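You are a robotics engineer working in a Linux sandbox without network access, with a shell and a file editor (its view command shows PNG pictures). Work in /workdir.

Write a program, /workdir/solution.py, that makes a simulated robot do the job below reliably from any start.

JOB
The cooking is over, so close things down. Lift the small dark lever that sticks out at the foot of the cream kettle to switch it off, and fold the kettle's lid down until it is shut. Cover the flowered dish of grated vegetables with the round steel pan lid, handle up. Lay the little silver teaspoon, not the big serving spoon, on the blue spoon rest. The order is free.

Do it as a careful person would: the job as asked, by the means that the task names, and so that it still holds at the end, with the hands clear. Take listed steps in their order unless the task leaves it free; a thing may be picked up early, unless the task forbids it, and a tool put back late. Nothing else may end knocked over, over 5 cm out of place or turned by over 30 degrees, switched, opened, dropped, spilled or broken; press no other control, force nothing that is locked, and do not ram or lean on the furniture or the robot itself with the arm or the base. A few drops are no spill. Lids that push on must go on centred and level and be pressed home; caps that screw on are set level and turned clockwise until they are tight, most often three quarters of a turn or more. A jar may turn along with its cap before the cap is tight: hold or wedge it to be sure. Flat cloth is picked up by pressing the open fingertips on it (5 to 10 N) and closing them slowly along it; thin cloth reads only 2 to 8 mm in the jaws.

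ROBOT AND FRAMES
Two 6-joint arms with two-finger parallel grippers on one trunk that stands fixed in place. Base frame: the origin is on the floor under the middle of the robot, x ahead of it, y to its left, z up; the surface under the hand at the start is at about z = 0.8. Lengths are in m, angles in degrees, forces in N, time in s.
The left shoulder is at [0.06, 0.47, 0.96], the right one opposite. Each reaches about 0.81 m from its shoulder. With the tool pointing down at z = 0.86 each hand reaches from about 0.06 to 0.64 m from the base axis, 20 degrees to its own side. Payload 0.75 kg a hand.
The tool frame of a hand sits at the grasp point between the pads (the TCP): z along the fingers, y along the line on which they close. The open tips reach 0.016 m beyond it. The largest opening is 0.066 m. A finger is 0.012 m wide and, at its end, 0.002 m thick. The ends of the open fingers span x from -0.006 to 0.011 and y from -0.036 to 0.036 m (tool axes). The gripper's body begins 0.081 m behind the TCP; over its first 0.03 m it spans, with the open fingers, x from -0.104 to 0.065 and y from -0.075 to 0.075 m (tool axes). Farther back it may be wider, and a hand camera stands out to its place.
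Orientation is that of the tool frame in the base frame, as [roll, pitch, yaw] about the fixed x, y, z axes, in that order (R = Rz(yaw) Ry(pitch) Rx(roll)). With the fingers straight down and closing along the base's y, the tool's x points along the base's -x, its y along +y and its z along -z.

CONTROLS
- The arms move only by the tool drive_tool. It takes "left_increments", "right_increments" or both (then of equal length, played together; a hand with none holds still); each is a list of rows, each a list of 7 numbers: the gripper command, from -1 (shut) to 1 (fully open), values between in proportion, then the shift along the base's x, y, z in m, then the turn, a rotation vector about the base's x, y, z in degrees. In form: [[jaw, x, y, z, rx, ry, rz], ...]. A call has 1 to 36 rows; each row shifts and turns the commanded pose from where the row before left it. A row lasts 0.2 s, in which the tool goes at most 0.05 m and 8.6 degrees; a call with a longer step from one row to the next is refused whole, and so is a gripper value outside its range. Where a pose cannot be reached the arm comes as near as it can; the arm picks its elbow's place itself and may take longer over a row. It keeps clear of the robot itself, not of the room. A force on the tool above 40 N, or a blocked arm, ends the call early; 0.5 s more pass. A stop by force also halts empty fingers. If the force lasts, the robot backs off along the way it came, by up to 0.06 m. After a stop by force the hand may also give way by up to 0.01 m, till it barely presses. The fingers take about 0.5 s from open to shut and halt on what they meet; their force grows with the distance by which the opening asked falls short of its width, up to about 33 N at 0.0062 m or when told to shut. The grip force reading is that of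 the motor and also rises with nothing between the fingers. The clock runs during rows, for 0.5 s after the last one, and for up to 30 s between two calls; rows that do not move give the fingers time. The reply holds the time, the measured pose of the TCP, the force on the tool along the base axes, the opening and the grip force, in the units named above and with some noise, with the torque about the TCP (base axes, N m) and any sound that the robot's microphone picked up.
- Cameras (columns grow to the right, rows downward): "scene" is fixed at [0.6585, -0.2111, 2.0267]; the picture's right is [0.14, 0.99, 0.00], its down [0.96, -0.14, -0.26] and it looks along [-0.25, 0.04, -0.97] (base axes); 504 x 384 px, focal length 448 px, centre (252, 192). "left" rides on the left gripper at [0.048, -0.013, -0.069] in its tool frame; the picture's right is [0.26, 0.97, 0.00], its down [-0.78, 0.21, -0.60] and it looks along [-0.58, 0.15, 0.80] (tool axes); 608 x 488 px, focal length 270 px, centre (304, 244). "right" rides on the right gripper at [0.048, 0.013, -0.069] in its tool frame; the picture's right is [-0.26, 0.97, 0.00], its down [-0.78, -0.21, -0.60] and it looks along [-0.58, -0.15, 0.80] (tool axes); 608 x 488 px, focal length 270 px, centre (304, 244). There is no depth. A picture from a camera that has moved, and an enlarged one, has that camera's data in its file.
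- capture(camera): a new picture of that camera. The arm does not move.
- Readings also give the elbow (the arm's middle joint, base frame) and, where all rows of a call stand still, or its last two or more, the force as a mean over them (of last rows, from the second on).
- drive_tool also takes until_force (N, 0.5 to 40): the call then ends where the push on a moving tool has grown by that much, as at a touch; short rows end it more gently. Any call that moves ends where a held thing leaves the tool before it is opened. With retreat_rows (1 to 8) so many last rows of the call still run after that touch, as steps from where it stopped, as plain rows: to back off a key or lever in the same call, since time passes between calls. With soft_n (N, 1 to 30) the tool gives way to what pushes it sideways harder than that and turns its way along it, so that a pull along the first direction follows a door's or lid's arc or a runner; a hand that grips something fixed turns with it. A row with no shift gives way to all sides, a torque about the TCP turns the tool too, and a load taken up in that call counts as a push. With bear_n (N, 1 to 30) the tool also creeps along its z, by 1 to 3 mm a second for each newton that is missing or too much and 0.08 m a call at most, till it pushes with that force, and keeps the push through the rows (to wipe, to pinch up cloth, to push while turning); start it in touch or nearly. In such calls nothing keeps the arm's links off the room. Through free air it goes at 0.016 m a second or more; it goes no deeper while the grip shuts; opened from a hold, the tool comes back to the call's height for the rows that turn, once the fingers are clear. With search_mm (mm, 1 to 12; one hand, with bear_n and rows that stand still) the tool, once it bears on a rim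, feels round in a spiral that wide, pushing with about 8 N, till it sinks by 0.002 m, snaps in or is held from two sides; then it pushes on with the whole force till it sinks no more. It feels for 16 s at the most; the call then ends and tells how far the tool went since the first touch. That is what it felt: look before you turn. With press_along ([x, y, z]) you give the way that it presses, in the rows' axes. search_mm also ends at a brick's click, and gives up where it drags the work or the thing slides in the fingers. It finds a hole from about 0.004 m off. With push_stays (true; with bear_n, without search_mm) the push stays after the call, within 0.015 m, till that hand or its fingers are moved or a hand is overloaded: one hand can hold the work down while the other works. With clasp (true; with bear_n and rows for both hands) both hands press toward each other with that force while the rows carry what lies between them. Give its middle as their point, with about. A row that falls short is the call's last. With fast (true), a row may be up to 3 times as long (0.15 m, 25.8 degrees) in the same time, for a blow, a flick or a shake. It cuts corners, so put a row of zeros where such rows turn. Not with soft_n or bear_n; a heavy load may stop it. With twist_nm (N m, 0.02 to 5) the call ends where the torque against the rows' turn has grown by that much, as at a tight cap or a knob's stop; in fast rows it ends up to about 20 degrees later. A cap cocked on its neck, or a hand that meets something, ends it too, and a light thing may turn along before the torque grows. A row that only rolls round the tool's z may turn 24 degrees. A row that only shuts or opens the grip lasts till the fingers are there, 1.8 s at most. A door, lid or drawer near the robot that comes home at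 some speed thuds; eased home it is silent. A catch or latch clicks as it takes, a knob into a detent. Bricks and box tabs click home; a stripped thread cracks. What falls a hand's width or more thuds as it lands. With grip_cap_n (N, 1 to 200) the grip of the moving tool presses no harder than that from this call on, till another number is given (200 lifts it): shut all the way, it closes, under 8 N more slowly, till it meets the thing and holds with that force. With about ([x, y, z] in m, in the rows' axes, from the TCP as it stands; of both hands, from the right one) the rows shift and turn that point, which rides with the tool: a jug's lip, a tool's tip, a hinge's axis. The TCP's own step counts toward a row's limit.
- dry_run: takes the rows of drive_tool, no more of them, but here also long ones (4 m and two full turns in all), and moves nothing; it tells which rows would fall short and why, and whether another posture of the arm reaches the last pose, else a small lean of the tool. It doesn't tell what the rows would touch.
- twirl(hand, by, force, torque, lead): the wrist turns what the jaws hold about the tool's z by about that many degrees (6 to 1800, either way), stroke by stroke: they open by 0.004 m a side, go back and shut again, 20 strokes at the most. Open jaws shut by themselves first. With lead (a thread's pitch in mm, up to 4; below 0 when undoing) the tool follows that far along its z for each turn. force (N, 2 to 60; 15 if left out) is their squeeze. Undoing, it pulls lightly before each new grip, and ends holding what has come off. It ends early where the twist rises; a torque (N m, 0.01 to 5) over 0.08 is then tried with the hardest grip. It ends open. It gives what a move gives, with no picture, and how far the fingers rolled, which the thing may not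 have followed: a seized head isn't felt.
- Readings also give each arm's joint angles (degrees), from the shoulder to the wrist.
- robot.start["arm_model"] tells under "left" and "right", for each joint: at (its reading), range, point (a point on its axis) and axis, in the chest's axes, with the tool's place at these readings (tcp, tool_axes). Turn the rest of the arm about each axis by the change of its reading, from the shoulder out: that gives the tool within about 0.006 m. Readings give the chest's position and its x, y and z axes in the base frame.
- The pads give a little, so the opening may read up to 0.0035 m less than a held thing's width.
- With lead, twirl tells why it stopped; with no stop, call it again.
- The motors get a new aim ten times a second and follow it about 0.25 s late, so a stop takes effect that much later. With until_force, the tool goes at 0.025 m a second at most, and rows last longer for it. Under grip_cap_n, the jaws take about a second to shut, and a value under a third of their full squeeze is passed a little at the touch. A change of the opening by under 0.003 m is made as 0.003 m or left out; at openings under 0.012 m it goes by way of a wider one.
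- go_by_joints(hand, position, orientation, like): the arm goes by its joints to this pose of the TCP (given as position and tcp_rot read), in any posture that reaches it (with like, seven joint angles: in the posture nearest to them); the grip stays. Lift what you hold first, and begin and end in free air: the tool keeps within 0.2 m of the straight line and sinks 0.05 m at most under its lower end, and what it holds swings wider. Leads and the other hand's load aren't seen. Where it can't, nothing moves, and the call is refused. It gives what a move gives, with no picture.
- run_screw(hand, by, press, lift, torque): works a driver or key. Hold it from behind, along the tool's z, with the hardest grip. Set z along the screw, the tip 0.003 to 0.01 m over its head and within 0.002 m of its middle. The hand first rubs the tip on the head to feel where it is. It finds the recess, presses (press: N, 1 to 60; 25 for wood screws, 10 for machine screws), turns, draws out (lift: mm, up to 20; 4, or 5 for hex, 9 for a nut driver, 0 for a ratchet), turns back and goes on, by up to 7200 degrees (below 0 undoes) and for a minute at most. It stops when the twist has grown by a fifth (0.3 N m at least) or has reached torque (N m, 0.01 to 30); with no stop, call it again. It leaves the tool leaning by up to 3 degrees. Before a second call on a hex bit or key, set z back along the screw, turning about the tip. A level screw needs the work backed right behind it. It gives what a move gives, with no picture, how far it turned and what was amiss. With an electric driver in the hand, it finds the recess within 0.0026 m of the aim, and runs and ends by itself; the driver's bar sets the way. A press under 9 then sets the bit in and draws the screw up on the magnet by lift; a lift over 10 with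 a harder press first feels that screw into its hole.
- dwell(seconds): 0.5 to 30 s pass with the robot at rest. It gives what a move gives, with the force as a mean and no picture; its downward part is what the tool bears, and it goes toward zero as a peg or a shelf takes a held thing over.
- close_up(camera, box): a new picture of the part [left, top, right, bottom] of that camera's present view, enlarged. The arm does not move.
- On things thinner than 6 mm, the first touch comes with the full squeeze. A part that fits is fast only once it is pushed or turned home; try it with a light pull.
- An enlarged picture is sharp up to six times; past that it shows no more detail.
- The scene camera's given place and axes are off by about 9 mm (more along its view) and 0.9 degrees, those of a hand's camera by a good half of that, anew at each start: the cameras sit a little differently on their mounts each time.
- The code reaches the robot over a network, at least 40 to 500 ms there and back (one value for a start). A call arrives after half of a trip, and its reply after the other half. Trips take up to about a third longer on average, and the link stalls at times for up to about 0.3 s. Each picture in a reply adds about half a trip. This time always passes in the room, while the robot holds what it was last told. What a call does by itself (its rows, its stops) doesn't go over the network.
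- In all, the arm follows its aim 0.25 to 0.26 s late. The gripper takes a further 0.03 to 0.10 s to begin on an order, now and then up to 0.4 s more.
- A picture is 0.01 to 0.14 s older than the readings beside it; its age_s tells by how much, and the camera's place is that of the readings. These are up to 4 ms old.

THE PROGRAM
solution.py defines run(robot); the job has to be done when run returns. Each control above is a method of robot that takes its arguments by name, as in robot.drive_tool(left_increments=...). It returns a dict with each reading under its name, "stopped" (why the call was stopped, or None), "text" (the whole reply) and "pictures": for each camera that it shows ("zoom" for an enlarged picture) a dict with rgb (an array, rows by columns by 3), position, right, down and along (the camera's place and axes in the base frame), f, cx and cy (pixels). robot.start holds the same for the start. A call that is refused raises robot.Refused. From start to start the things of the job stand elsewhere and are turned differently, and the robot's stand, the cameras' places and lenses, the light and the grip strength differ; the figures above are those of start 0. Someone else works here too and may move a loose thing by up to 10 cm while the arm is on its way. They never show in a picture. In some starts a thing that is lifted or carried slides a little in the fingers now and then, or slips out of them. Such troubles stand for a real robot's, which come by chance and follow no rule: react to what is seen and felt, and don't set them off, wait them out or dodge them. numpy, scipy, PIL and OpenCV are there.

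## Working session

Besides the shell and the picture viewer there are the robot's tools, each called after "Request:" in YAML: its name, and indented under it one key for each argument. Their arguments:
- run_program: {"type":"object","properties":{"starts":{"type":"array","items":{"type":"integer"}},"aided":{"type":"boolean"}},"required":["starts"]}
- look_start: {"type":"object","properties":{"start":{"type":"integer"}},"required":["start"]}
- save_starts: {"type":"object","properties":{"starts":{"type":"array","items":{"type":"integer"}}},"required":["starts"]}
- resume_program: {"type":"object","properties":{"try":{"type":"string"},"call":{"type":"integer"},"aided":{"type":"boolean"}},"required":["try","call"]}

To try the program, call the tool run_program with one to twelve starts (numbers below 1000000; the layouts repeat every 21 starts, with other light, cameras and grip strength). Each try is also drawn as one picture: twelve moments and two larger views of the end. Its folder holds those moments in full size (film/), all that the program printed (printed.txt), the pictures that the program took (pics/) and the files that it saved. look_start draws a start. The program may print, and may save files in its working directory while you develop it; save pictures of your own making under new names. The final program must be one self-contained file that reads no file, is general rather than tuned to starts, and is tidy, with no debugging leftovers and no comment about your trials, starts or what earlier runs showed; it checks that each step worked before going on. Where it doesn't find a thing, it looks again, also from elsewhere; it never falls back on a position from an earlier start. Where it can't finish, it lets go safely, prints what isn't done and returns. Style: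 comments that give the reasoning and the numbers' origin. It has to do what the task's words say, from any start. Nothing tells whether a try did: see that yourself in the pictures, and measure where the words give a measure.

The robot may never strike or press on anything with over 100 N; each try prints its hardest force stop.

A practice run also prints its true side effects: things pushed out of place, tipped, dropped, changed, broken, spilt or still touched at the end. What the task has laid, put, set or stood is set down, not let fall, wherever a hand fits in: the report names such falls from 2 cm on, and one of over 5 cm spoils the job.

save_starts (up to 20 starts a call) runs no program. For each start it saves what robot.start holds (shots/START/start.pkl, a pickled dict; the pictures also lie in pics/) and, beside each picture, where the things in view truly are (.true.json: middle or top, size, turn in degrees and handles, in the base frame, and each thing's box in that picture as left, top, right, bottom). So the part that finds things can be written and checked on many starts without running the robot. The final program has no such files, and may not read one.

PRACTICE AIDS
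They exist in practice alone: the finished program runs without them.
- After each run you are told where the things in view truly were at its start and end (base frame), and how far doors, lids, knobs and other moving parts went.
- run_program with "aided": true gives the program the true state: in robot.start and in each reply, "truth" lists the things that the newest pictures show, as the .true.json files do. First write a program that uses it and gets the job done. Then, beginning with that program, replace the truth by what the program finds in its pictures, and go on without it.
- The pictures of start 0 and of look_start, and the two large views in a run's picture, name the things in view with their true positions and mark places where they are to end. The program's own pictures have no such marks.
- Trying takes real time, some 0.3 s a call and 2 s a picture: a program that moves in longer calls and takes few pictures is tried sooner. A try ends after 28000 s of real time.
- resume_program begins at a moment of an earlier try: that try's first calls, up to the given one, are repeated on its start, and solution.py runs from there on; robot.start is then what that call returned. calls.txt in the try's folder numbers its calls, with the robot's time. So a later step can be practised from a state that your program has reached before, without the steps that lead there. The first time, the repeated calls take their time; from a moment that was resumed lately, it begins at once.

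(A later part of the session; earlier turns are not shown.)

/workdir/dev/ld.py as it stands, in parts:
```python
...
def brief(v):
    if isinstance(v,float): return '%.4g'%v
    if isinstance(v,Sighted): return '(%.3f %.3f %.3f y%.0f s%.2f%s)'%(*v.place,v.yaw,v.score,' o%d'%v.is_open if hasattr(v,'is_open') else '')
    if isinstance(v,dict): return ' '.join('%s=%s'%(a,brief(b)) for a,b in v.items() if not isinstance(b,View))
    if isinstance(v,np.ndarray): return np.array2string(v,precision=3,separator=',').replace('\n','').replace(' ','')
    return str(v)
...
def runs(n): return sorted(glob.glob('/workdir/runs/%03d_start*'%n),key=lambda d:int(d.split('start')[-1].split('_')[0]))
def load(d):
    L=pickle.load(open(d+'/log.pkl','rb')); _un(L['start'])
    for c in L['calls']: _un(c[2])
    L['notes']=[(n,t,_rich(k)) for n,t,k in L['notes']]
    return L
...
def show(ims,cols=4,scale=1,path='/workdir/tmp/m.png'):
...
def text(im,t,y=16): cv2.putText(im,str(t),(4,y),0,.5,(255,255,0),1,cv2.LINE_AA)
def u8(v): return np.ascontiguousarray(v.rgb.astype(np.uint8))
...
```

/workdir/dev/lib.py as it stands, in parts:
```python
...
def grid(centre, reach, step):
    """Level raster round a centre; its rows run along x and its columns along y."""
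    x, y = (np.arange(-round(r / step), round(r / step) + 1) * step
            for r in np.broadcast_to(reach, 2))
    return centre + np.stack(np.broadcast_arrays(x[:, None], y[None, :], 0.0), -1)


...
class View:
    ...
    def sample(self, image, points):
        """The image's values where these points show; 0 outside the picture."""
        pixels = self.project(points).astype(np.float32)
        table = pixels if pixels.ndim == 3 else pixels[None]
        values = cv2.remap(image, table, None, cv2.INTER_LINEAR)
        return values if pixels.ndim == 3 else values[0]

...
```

Request:
run_program:
  starts: [4,15,16,17,20,2,21,26]
  aided: true

```text
start 4: the program ran to its end; ended at 175 s after 96 calls; force stops 0; side effects: none; picture: runs/014_start4/film.png
truly, at the start (base frame, m): kettle switch middle [0.344, 0.025, 0.829], turned to 14.0 degrees (shut 0.0, open 14.0); kettle lid middle [0.441, 0.027, 1.072], turned to 81.7 degrees (shut 0.0, open 82.0); steel pan lid middle [0.66, -0.132, 0.817], turned -90.0 degrees; flowered bowl middle [0.46, -0.15, 0.825], turned -90.0 degrees; teaspoon middle [0.25, -0.14, 0.807], turned -102.0 degrees; spoon rest middle [0.388, -0.375, 0.814], turned 78.0 degrees; place mat middle [0.362, 0.605, 0.803], turned -90.0 degrees; kettle middle [0.44, 0.048, 0.914], turned -90.0 degrees
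truly, at the end (base frame, m): kettle switch middle [0.344, 0.025, 0.829], turned to 14.0 degrees (shut 0.0, open 14.0); kettle lid middle [0.441, 0.027, 1.072], turned to 81.7 degrees (shut 0.0, open 82.0); steel pan lid middle [0.58, -0.224, 0.845], turned -85.0 degrees; flowered bowl middle [0.46, -0.15, 0.825], turned -90.0 degrees; teaspoon middle [0.375, -0.348, 0.817], turned 92.0 degrees; spoon rest middle [0.384, -0.374, 0.814], turned 78.0 degrees; sponge middle [0.55, -0.331, 0.816]; place mat middle [0.362, 0.605, 0.803], turned -90.0 degrees; trivet middle [0.635, -0.46, 0.809], turned -90.0 degrees
truly, parts that move: kettle switch turns from 0 (shut) to 14 (open) degrees: 14 at the start, 14 to 14 on the way, 14 at the end; kettle lid turns from 0 (shut) to 82 (open) degrees: 81.7 at the start, 81.7 to 81.7 on the way, 81.7 at the end; small plate knob turns from 0 (shut) to -250 (open) degrees: -0 at the start, -0 to -0 on the way, -0 at the end; large plate knob turns from 0 (shut) to -250 (open) degrees: -0 at the start, -0 to -0 on the way, -0 at the end
the teaspoon on the rest: dropped on purpose 0.029 short
the dish covered: dropped on purpose 0.097 short
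the dish covered: not found: lid
Not done: the dish covered
calls 96 pics 49 cpu 52

start 15: the program ran to its end; ended at 170 s after 97 calls; force stops 0; side effects: none; picture: runs/014_start15/film.png
truly, at the start (base frame, m): kettle switch middle [0.344, 0.025, 0.829], turned to 14.0 degrees (shut 0.0, open 14.0); kettle lid middle [0.441, 0.027, 1.072], turned to 81.7 degrees (shut 0.0, open 82.0); steel pan lid middle [0.66, -0.132, 0.817], turned -90.0 degrees; flowered bowl middle [0.46, -0.15, 0.825], turned -90.0 degrees; teaspoon middle [0.317, -0.135, 0.807], turned 117.0 degrees; spoon rest middle [0.339, -0.396, 0.814], turned 59.0 degrees; kettle middle [0.44, 0.048, 0.914], turned -90.0 degrees; place mat middle [0.362, 0.605, 0.803], turned -90.0 degrees
truly, at the end (base frame, m): kettle switch middle [0.344, 0.025, 0.829], turned to 14.0 degrees (shut 0.0, open 14.0); kettle lid middle [0.441, 0.027, 1.072], turned to 81.7 degrees (shut 0.0, open 82.0); steel pan lid middle [0.588, -0.219, 0.844], turned -90.0 degrees; flowered bowl middle [0.46, -0.15, 0.825], turned -90.0 degrees; teaspoon middle [0.338, -0.361, 0.817], turned 65.0 degrees; spoon rest middle [0.335, -0.394, 0.814], turned 59.0 degrees; sponge middle [0.55, -0.33, 0.816]; place mat middle [0.362, 0.605, 0.803], turned -90.0 degrees; trivet middle [0.635, -0.46, 0.809], turned -90.0 degrees
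truly, parts that move: kettle switch turns from 0 (shut) to 14 (open) degrees: 14 at the start, 14 to 14 on the way, 14 at the end; kettle lid turns from 0 (shut) to 82 (open) degrees: 81.7 at the start, 81.7 to 81.7 on the way, 81.7 at the end; small plate knob turns from 0 (shut) to -250 (open) degrees: -0 at the start, -0 to -0 on the way, -0 at the end
the teaspoon on the rest: dropped on purpose 0.022 short
the dish covered: dropped on purpose 0.123 short
the dish covered: not found: lid
Not done: the dish covered
calls 97 pics 49 cpu 50

start 16: the program ran to its end; ended at 248 s after 127 calls; force stops 0; side effects: none; picture: runs/014_start16/film.png
truly, at the start (base frame, m): kettle switch middle [0.344, 0.025, 0.829], turned to 14.0 degrees (shut 0.0, open 14.0); kettle lid middle [0.441, 0.027, 1.072], turned to 81.7 degrees (shut 0.0, open 82.0); steel pan lid middle [0.66, -0.132, 0.817], turned -90.0 degrees; flowered bowl middle [0.46, -0.15, 0.825], turned -90.0 degrees; teaspoon middle [0.306, -0.17, 0.807], turned 80.0 degrees; spoon rest middle [0.354, -0.361, 0.814], turned -1.0 degrees; place mat middle [0.362, 0.605, 0.803], turned -90.0 degrees; kettle middle [0.44, 0.049, 0.914], turned -90.0 degrees
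truly, at the end (base frame, m): kettle switch middle [0.344, 0.025, 0.829], turned to 14.0 degrees (shut 0.0, open 14.0); kettle lid middle [0.441, 0.027, 1.072], turned to 81.7 degrees (shut 0.0, open 82.0); steel pan lid middle [0.528, -0.183, 0.867], turned -88.0 degrees; flowered bowl middle [0.46, -0.15, 0.825], turned -90.0 degrees; teaspoon middle [0.364, -0.368, 0.817], turned 0.0 degrees; spoon rest middle [0.354, -0.361, 0.814], turned -1.0 degrees; sponge middle [0.55, -0.33, 0.816]; trivet middle [0.635, -0.46, 0.809], turned -90.0 degrees; small plate knob middle [0.711, -0.076, 0.842], turned to -0.0 degrees (shut 0.0, open -250.0); broad wooden spoon middle [0.639, -0.02, 0.973], turned -117.0 degrees; kettle middle [0.44, 0.049, 0.914], turned -90.0 degrees; place mat middle [0.362, 0.605, 0.803], turned -90.0 degrees; kettle base middle [0.44, 0.08, 0.811], turned -90.0 degrees; small saucepan middle [0.648, 0.107, 0.929], turned -90.0 degrees
truly, parts that move: kettle switch turns from 0 (shut) to 14 (open) degrees: 14 at the start, 14 to 14 on the way, 14 at the end; kettle lid turns from 0 (shut) to 82 (open) degrees: 81.7 at the start, 81.7 to 81.7 on the way, 81.7 at the end; small plate knob turns from 0 (shut) to -250 (open) degrees: -0 at the start, -0 to -0 on the way, -0 at the end; large plate knob turns from 0 (shut) to -250 (open) degrees: -0 at the start, -0 to -0 on the way, -0 at the end
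the teaspoon on the rest: dropped on purpose 0.087 short
the dish covered: dropped on purpose 0.067 short
the dish covered: the hand finds no room
the dish covered: the hand finds no room
Not done: the dish covered
calls 127 pics 65 cpu 66

start 17: the program ran to its end; ended at 248 s after 131 calls; force stops 0; side effects: none; picture: runs/014_start17/film.png
truly, at the start (base frame, m): kettle switch middle [0.344, -0.025, 0.829], turned to 14.0 degrees (shut 0.0, open 14.0); kettle lid middle [0.441, -0.023, 1.072], turned to 81.7 degrees (shut 0.0, open 82.0); steel pan lid middle [0.66, -0.182, 0.817], turned -90.0 degrees; flowered bowl middle [0.46, -0.2, 0.825], turned -90.0 degrees; teaspoon middle [0.288, -0.199, 0.807], turned -57.0 degrees; spoon rest middle [0.329, -0.42, 0.814], turned -165.0 degrees; place mat middle [0.362, 0.555, 0.803], turned -90.0 degrees; kettle middle [0.44, -0.001, 0.914], turned -90.0 degrees
truly, at the end (base frame, m): kettle switch middle [0.344, -0.025, 0.829], turned to 14.0 degrees (shut 0.0, open 14.0); kettle lid middle [0.441, -0.023, 1.072], turned to 81.7 degrees (shut 0.0, open 82.0); steel pan lid middle [0.587, -0.256, 0.845], turned -82.0 degrees; flowered bowl middle [0.46, -0.2, 0.825], turned -90.0 degrees; teaspoon middle [0.317, -0.383, 0.811], turned -148.0 degrees; spoon rest middle [0.329, -0.42, 0.814], turned -165.0 degrees; sponge middle [0.55, -0.38, 0.816]; place mat middle [0.362, 0.555, 0.803], turned -90.0 degrees; trivet middle [0.635, -0.51, 0.809], turned -90.0 degrees
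truly, parts that move: kettle switch turns from 0 (shut) to 14 (open) degrees: 14 at the start, 14 to 14 on the way, 14 at the end; kettle lid turns from 0 (shut) to 82 (open) degrees: 81.7 at the start, 81.7 to 81.7 on the way, 81.7 at the end; small plate knob turns from 0 (shut) to -250 (open) degrees: -0 at the start, -0 to -0 on the way, -0 at the end; large plate knob turns from 0 (shut) to -250 (open) degrees: -0 at the start, -0 to -0 on the way, -0 at the end
the teaspoon on the rest: dropped on purpose 0.026 short
the teaspoon on the rest: the hand finds no room
the teaspoon on the rest: the hand finds no room
the dish covered: dropped on purpose 0.082 short
the dish covered: not found: lid
Not done: the teaspoon on the rest
Not done: the dish covered
calls 131 pics 71 cpu 82

start 20: the program ran to its end; ended at 205 s after 113 calls; force stops 0; side effects: none; picture: runs/014_start20/film.png
truly, at the start (base frame, m): kettle switch middle [0.344, 0.025, 0.829], turned to 14.0 degrees (shut 0.0, open 14.0); kettle lid middle [0.441, 0.027, 1.072], turned to 81.7 degrees (shut 0.0, open 82.0); steel pan lid middle [0.66, -0.132, 0.817], turned -90.0 degrees; flowered bowl middle [0.46, -0.15, 0.825], turned -90.0 degrees; teaspoon middle [0.265, -0.093, 0.807], turned -117.0 degrees; spoon rest middle [0.315, -0.442, 0.814], turned 33.0 degrees; place mat middle [0.362, 0.605, 0.803], turned -90.0 degrees; kettle middle [0.44, 0.049, 0.914], turned -90.0 degrees
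truly, at the end (base frame, m): kettle switch middle [0.344, 0.025, 0.829], turned to 14.0 degrees (shut 0.0, open 14.0); kettle lid middle [0.441, 0.027, 1.072], turned to 81.7 degrees (shut 0.0, open 82.0); steel pan lid middle [0.484, -0.168, 0.865], turned -87.0 degrees; flowered bowl middle [0.46, -0.15, 0.825], turned -90.0 degrees; teaspoon middle [0.315, -0.425, 0.817], turned 51.0 degrees; spoon rest middle [0.313, -0.439, 0.814], turned 33.0 degrees; place mat middle [0.362, 0.605, 0.803], turned -90.0 degrees
truly, parts that move: kettle switch turns from 0 (shut) to 14 (open) degrees: 14 at the start, 14 to 14 on the way, 14 at the end; kettle lid turns from 0 (shut) to 82 (open) degrees: 81.7 at the start, 81.7 to 81.7 on the way, 81.7 at the end; small plate knob turns from 0 (shut) to -250 (open) degrees: -0 at the start, -0 to -0 on the way, -0 at the end
the teaspoon on the rest: dropped on purpose 0.048 short
the dish covered: the lid is no longer where it was
the dish covered: dropped on purpose 0.035 short
the dish covered: the hand finds no room
Not done: the dish covered
calls 113 pics 60 cpu 64

start 2: the program ran to its end; ended at 262 s after 150 calls; force stops 0; side effects: none; picture: runs/014_start2/film.png
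truly, at the start (base frame, m): kettle switch middle [0.344, 0.075, 0.829], turned to 14.0 degrees (shut 0.0, open 14.0); kettle lid middle [0.441, 0.077, 1.072], turned to 81.7 degrees (shut 0.0, open 82.0); steel pan lid middle [0.66, -0.082, 0.817], turned -90.0 degrees; flowered bowl middle [0.46, -0.1, 0.825], turned -90.0 degrees; teaspoon middle [0.299, -0.051, 0.807], turned 111.0 degrees; spoon rest middle [0.39, -0.357, 0.814], turned -77.0 degrees; place mat middle [0.362, 0.655, 0.803], turned -90.0 degrees; kettle middle [0.44, 0.098, 0.914], turned -90.0 degrees
truly, at the end (base frame, m): kettle switch middle [0.344, 0.075, 0.829], turned to 14.0 degrees (shut 0.0, open 14.0); kettle lid middle [0.441, 0.077, 1.072], turned to 81.7 degrees (shut 0.0, open 82.0); steel pan lid middle [0.581, -0.176, 0.844], turned -101.0 degrees; flowered bowl middle [0.46, -0.1, 0.825], turned -90.0 degrees; teaspoon middle [0.359, -0.331, 0.814], turned -50.0 degrees; spoon rest middle [0.39, -0.357, 0.814], turned -77.0 degrees; sponge middle [0.552, -0.283, 0.816]; place mat middle [0.362, 0.655, 0.803], turned -90.0 degrees; trivet middle [0.635, -0.41, 0.809], turned -90.0 degrees
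truly, parts that move: kettle switch turns from 0 (shut) to 14 (open) degrees: 14 at the start, 14 to 14 on the way, 14 at the end; kettle lid turns from 0 (shut) to 82 (open) degrees: 81.7 at the start, 81.7 to 81.7 on the way, 81.7 at the end; kitchen timer dial turns from 0 (shut) to 355 (open) degrees: 0 at the start, 0 to 0 on the way, 0 at the end; small plate knob turns from 0 (shut) to -250 (open) degrees: -0 at the start, -0 to -0 on the way, -0 at the end; large plate knob turns from 0 (shut) to -250 (open) degrees: -0 at the start, -0 to -0 on the way, -0 at the end
the teaspoon on the rest: dropped on purpose 0.039 short
the teaspoon on the rest: the arm fell short
the teaspoon on the rest: the arm fell short
the dish covered: stopped in row 5 (right hand): the held thing left the tool
the dish covered: dropped on purpose 0.107 short
the dish covered: not found: lid
Not done: the teaspoon on the rest
Not done: the dish covered
calls 150 pics 77 cpu 88

start 21: the program ran to its end; ended at 163 s after 95 calls; force stops 0; side effects: none; picture: runs/014_start21/film.png
truly, at the start (base frame, m): kettle switch middle [0.344, -0.025, 0.829], turned to 14.0 degrees (shut 0.0, open 14.0); kettle lid middle [0.441, -0.023, 1.072], turned to 81.7 degrees (shut 0.0, open 82.0); steel pan lid middle [0.66, -0.182, 0.817], turned -90.0 degrees; flowered bowl middle [0.46, -0.2, 0.825], turned -90.0 degrees; teaspoon middle [0.281, -0.203, 0.807], turned -123.0 degrees; spoon rest middle [0.349, -0.418, 0.814], turned -77.0 degrees; kettle middle [0.44, -0.001, 0.914], turned -90.0 degrees; place mat middle [0.362, 0.555, 0.803], turned -90.0 degrees
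truly, at the end (base frame, m): kettle lid middle [0.441, -0.023, 1.072], turned to 81.7 degrees (shut 0.0, open 82.0); steel pan lid middle [0.59, -0.266, 0.844], turned -82.0 degrees; flowered bowl middle [0.46, -0.2, 0.825], turned -90.0 degrees; teaspoon middle [0.335, -0.383, 0.817], turned -87.0 degrees; spoon rest middle [0.349, -0.418, 0.814], turned -77.0 degrees; sponge middle [0.55, -0.38, 0.816]; place mat middle [0.362, 0.555, 0.803], turned -90.0 degrees
truly, parts that move: kettle switch turns from 0 (shut) to 14 (open) degrees: 14 at the start, 14 to 14 on the way, 14 at the end; kettle lid turns from 0 (shut) to 82 (open) degrees: 81.7 at the start, 81.7 to 81.7 on the way, 81.7 at the end; small plate knob turns from 0 (shut) to -250 (open) degrees: -0 at the start, -0 to -0 on the way, -0 at the end; large plate knob turns from 0 (shut) to -250 (open) degrees: -0 at the start, -0 to -0 on the way, -0 at the end; cutlery drawer slides from 0 (shut) to 330 (open) mm: 0 at the start, 0 to 0 on the way, 0 at the end
the teaspoon on the rest: dropped on purpose 0.042 short
the dish covered: dropped on purpose 0.081 short
the dish covered: not found: lid
Not done: the dish covered
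calls 95 pics 49 cpu 51

start 26: the program ran to its end; ended at 177 s after 124 calls; force stops 0; side effects: none; picture: runs/014_start26/film.png
truly, at the start (base frame, m): kettle switch middle [0.344, 0.025, 0.829], turned to 14.0 degrees (shut 0.0, open 14.0); kettle lid middle [0.441, 0.027, 1.072], turned to 81.7 degrees (shut 0.0, open 82.0); steel pan lid middle [0.66, -0.132, 0.817], turned -90.0 degrees; flowered bowl middle [0.46, -0.15, 0.825], turned -90.0 degrees; teaspoon middle [0.247, -0.137, 0.807], turned -82.0 degrees; spoon rest middle [0.33, -0.399, 0.814], turned 122.0 degrees; place mat middle [0.362, 0.605, 0.803], turned -90.0 degrees; kettle middle [0.44, 0.049, 0.914], turned -90.0 degrees
truly, at the end (base frame, m): kettle switch middle [0.344, 0.025, 0.829], turned to 14.0 degrees (shut 0.0, open 14.0); kettle lid middle [0.441, 0.027, 1.072], turned to 81.7 degrees (shut 0.0, open 82.0); steel pan lid middle [0.519, -0.182, 0.867], turned -77.0 degrees; flowered bowl middle [0.46, -0.15, 0.825], turned -90.0 degrees; teaspoon middle [0.356, -0.347, 0.812], turned 174.0 degrees; spoon rest middle [0.352, -0.402, 0.814], turned 147.0 degrees; place mat middle [0.362, 0.605, 0.803], turned -90.0 degrees
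truly, parts that move: kettle switch turns from 0 (shut) to 14 (open) degrees: 14 at the start, 14 to 14 on the way, 14 at the end; kettle lid turns from 0 (shut) to 82 (open) degrees: 81.7 at the start, 81.7 to 81.7 on the way, 81.7 at the end; small plate knob turns from 0 (shut) to -250 (open) degrees: -0 at the start, -0 to -0 on the way, -0 at the end; large plate knob turns from 0 (shut) to -250 (open) degrees: -0 at the start, -0 to -0 on the way, -0 at the end
the teaspoon on the rest: dropped on purpose 0.043 short
the teaspoon on the rest: the hand finds no room
the teaspoon on the rest: the rest is no longer where it was
the dish covered: dropped on purpose 0.067 short
Not done: the teaspoon on the rest
calls 124 pics 67 cpu 57
```

```bash
cd /workdir; python3 - <<'E'
import sys; sys.path.insert(0,'dev')
from ld import *
A=[];B=[]
for d in runs(14):
    L=load(d); N=L['notes']
    tr=[i for i,(n,t,k) in enumerate(N) if t=='trouble' and 'purpose' in k['t']]
    for i,out,name in zip(tr,(A,B),('rest','dish')):
        k=[k for n,t,k in N[i:] if t=='survey'][0]; v=k['view']; print(d[-8:],name,{a:brief(b) for a,b in k['things'].items() if a in (('spoon','rest') if name=='rest' else ('lid','dish'))},k['missing'])
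        c=k['things'][name].place+([0,0,0.01] if name=='rest' else [0.05,-0.03,0.04])
        out.append(v.sample(v.rgb,grid(c,0.16,0.0007)))
    T=[c[2]['truth'] for c in L['calls'] if c[2].get('truth')][-1]
    print('    ',[(t['name'],t['centre'],t['tilt'],t['foot_top_z']) for t in T if t['name'] in('steel pan lid','teaspoon')])
show(B,4,1); show(A,4,1,'tmp/m2.png')
E
```

```text
4_start2 rest {'rest': '(0.372 -0.358 0.800 y283 s0.89)', 'spoon': '(0.340 -0.331 0.800 y307 s0.76)'} set()
4_start2 dish {'dish': '(0.442 -0.102 0.800 y0 s0.81)', 'lid': '(0.628 -0.131 0.800 y44 s0.00)'} {'lid'}
     [('steel pan lid', [0.581, -0.176, 0.844], 23, [0.785, 0.903]), ('teaspoon', [0.359, -0.331, 0.814], 29, [0.794, 0.834])]
4_start4 rest {'rest': '(0.381 -0.366 0.800 y78 s0.67)', 'spoon': '(0.367 -0.340 0.800 y93 s0.89)'} set()
4_start4 dish {'dish': '(0.453 -0.145 0.800 y0 s0.71)', 'lid': '(0.653 -0.124 0.800 y41 s0.00)'} {'lid'}
     [('steel pan lid', [0.58, -0.224, 0.845], 23, [0.783, 0.906]), ('teaspoon', [0.375, -0.348, 0.817], 4, [0.807, 0.827])]
_start15 rest {'rest': '(0.348 -0.415 0.800 y59 s0.87)', 'spoon': '(0.348 -0.387 0.800 y66 s0.83)'} set()
_start15 dish {'dish': '(0.472 -0.174 0.800 y0 s0.84)', 'lid': '(0.670 -0.158 0.800 y41 s0.00)'} {'lid'}
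     [('steel pan lid', [0.588, -0.219, 0.844], 22, [0.785, 0.903]), ('teaspoon', [0.338, -0.361, 0.817], 22, [0.805, 0.83])]
_start16 rest {'rest': '(0.355 -0.361 0.800 y-1 s0.88)', 'spoon': '(0.307 -0.302 0.800 y24 s0.72)'} set()
_start16 dish {'dish': '(0.460 -0.154 0.800 y0 s1.00)', 'lid': '(0.522 -0.181 0.800 y44 s0.59)'} {'dish'}
     [('steel pan lid', [0.528, -0.183, 0.867], 0, [0.85, 0.884]), ('teaspoon', [0.364, -0.368, 0.817], 26, [0.804, 0.83])]
_start17 rest {'rest': '(0.326 -0.428 0.800 y195 s0.89)', 'spoon': '(0.313 -0.392 0.800 y210 s0.83)'} {'lid'}
_start17 dish {'dish': '(0.458 -0.209 0.800 y0 s0.81)', 'lid': '(0.655 -0.193 0.800 y39 s0.00)'} {'lid'}
     [('steel pan lid', [0.587, -0.256, 0.845], 23, [0.785, 0.905]), ('teaspoon', [0.317, -0.383, 0.811], 17, [0.796, 0.826])]
_start20 rest {'rest': '(0.314 -0.424 0.800 y35 s0.67)', 'spoon': '(0.299 -0.370 0.800 y59 s0.83)'} set()
_start20 dish {'dish': '(0.460 -0.135 0.800 y0 s0.64)', 'lid': '(0.486 -0.153 0.845 y43 s0.40)'} set()
     [('steel pan lid', [0.484, -0.168, 0.865], 7, [0.833, 0.896]), ('teaspoon', [0.315, -0.425, 0.817], 21, [0.802, 0.832])]
_start21 rest {'rest': '(0.374 -0.418 0.800 y282 s0.85)', 'spoon': '(0.357 -0.386 0.800 y273 s0.86)'} set()
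_start21 dish {'dish': '(0.484 -0.200 0.800 y0 s0.79)', 'lid': '(0.684 -0.181 0.800 y41 s0.00)'} {'lid'}
     [('steel pan lid', [0.59, -0.266, 0.844], 22, [0.785, 0.902]), ('teaspoon', [0.335, -0.383, 0.817], 1, [0.809, 0.825])]
_start26 rest {'rest': '(0.319 -0.420 0.800 y122 s0.77)', 'spoon': '(0.336 -0.361 0.800 y163 s0.85)'} set()
_start26 dish {'dish': '(0.513 -0.202 0.800 y0 s0.78)', 'lid': '(0.513 -0.202 0.845 y54 s0.63)'} set()
     [('steel pan lid', [0.519, -0.182, 0.867], 0, [0.85, 0.884]), ('teaspoon', [0.356, -0.347, 0.812], 9, [0.798, 0.825])]
```

View /workdir/tmp/m.png

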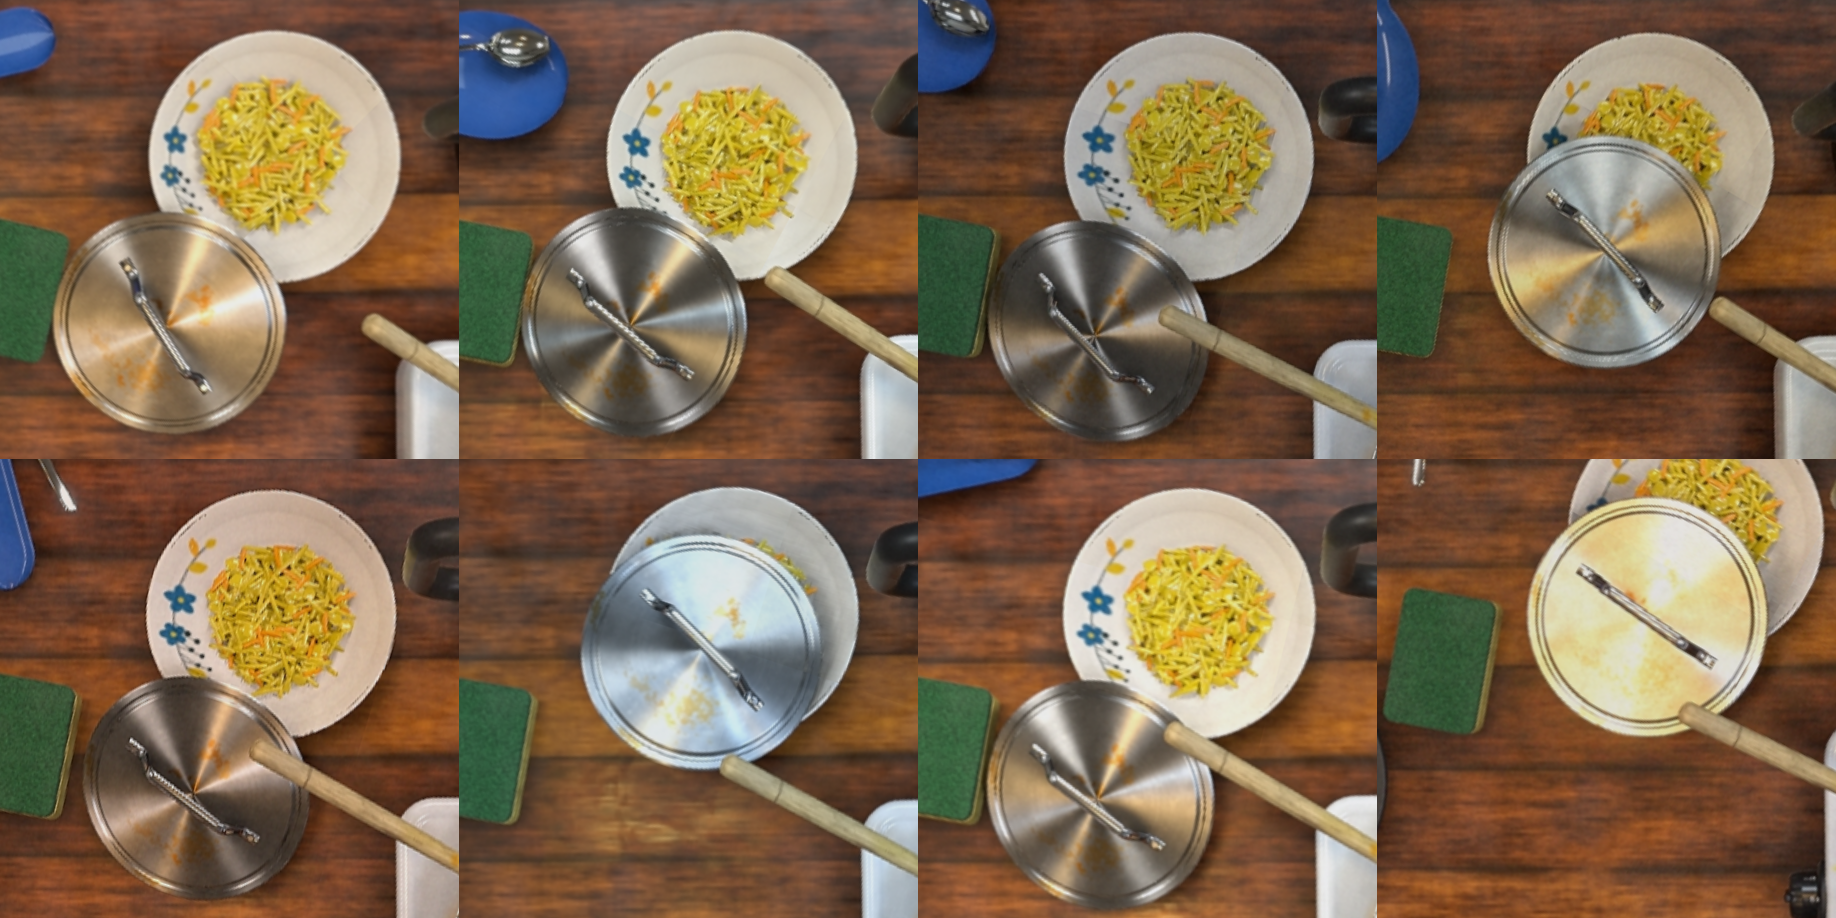

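View /workdir/tmp/m2.png

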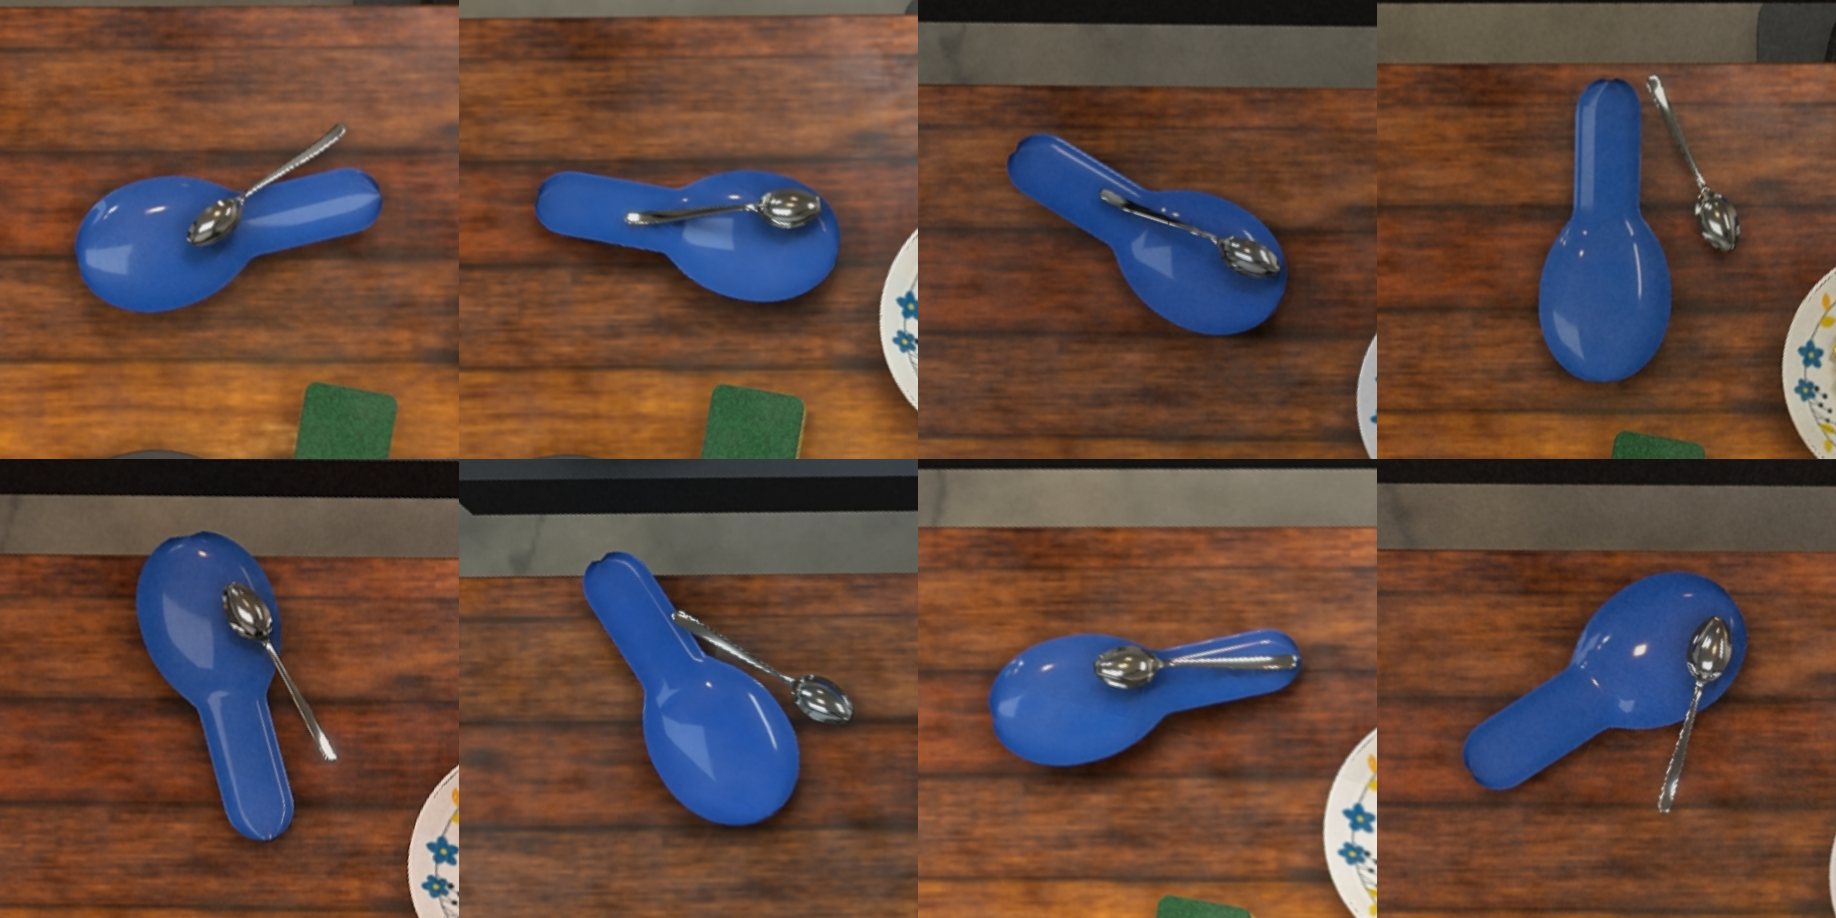

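```bash
cd /workdir; python3 - <<'E'
import sys; sys.path.insert(0,'dev')
from ld import *
ims=[]
for s in (2,26):
    L=load('runs/014_start%d'%s); print('---',s)
    for n,t,k in L['notes']:
        if 28<n<85 and t in('plan','pick','grip','rest','trouble'):
            print(n,t,brief(k))
        if s==26 and 28<n<85 and t in ('pick','lifted','rest'): im=u8(k['view']); text(im,'%d %s'%(n,t)); ims.append(im)
    for i,c in enumerate(L['calls']):
        if 'out of reach' in c[2].get('text',''): print(i,len(c[1]['right_increments']),L['calls'][i-1][2].get('right_joint angles'),c[2]['right_joint angles'],c[2]['right_position'],[l for l in c[2]['text'].split('\n') if 'reach' in l])
show(ims,3,0.8)
E
```

```text
--- 2
29 pick name=spoon score=0.7385 d=[-0.,0.,0.] yaw=0.4236 tip=[0.276,-0.047,0.854]
33 pick name=spoon score=0.7077 d=[-0.001,0.001,0.] yaw=-0.06474 tip=[0.28,-0.048,0.824]
35 pick name=spoon score=0.7194 d=[-0.001,0.002,0.] yaw=-0.04635 tip=[0.277,-0.049,0.804]
36 grip name=spoon opening=0.0046 tip=[-0.001,-0.001,-0.]
42 trouble t=dropped on purpose 0.039 short
51 plan grip=[0.003,0.,0.008,0.,42.,-360.] seat=(0.372 -0.369 0.811 y463 s0.00)
53 trouble t=the arm fell short
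62 plan grip=[0.003,0.,0.008,0.,42.,-360.] seat=(0.372 -0.369 0.811 y463 s0.00)
64 trouble t=the arm fell short
73 plan grip=[0.009,0.002,0.024,51.21,9.03,0.] swing=20 slide=[-0.009,-0.049,0.003]
78 pick name=lid score=0.7872 d=[-0.,0.001,0.] yaw=0 tip=[0.622,-0.11,0.856]
81 pick name=lid score=0.6977 d=[0.002,0.002,0.] yaw=0 tip=[0.636,-0.087,0.837]
83 pick name=lid score=0.6052 d=[0.,0.001,0.] yaw=0 tip=[0.647,-0.076,0.823]
84 grip name=lid opening=0.0053 tip=[-0.,-0.001,-0.001]
52 18 [-53.6, -14.0, 0.0, 97.1, -2.2, 98.8, -9.1] [-17.2, -37.8, 0.0, 164.6, 42.4, 42.9, 1.6] [0.2407, -0.4299, 0.886] ["right hand out of reach, approached as far as the arm can: row 13 (row 13: the arm would meet the robot's body; short by 0.028 m and 4.0 degrees)"]
63 18 [-53.0, -13.6, 0.0, 98.3, -3.3, 98.0, -8.5] [-17.6, -38.4, 0.0, 164.6, 42.0, 43.2, 1.7] [0.2403, -0.4313, 0.8869] ["right hand out of reach, approached as far as the arm can: row 13 (row 13: the arm would meet the robot's body; short by 0.029 m and 4.0 degrees)"]
--- 26
29 grip name=spoon opening=0.0049 tip=[0.,-0.001,0.001]
34 trouble t=dropped on purpose 0.043 short
46 trouble t=the hand finds no room
58 plan grip=[0.003,0.,0.005,0.,12.,0.] seat=(0.316 -0.410 0.811 y122 s0.00)
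63 pick name=spoon score=0.8251 d=[-0.004,0.003,0.] yaw=-1.359 tip=[0.338,-0.349,0.855]
67 pick name=spoon score=0.7672 d=[0.007,-0.002,0.] yaw=-2.076 tip=[0.331,-0.353,0.825]
70 pick name=spoon score=0.7295 d=[0.01,0.002,0.] yaw=-4.586 tip=[0.337,-0.359,0.806]
71 grip name=spoon opening=0.0051 tip=[-0.001,-0.001,0.002]
76 rest score=0.424 d=[0.021,-0.012,0.] yaw=11.9
76 trouble t=the rest is no longer where it was
```

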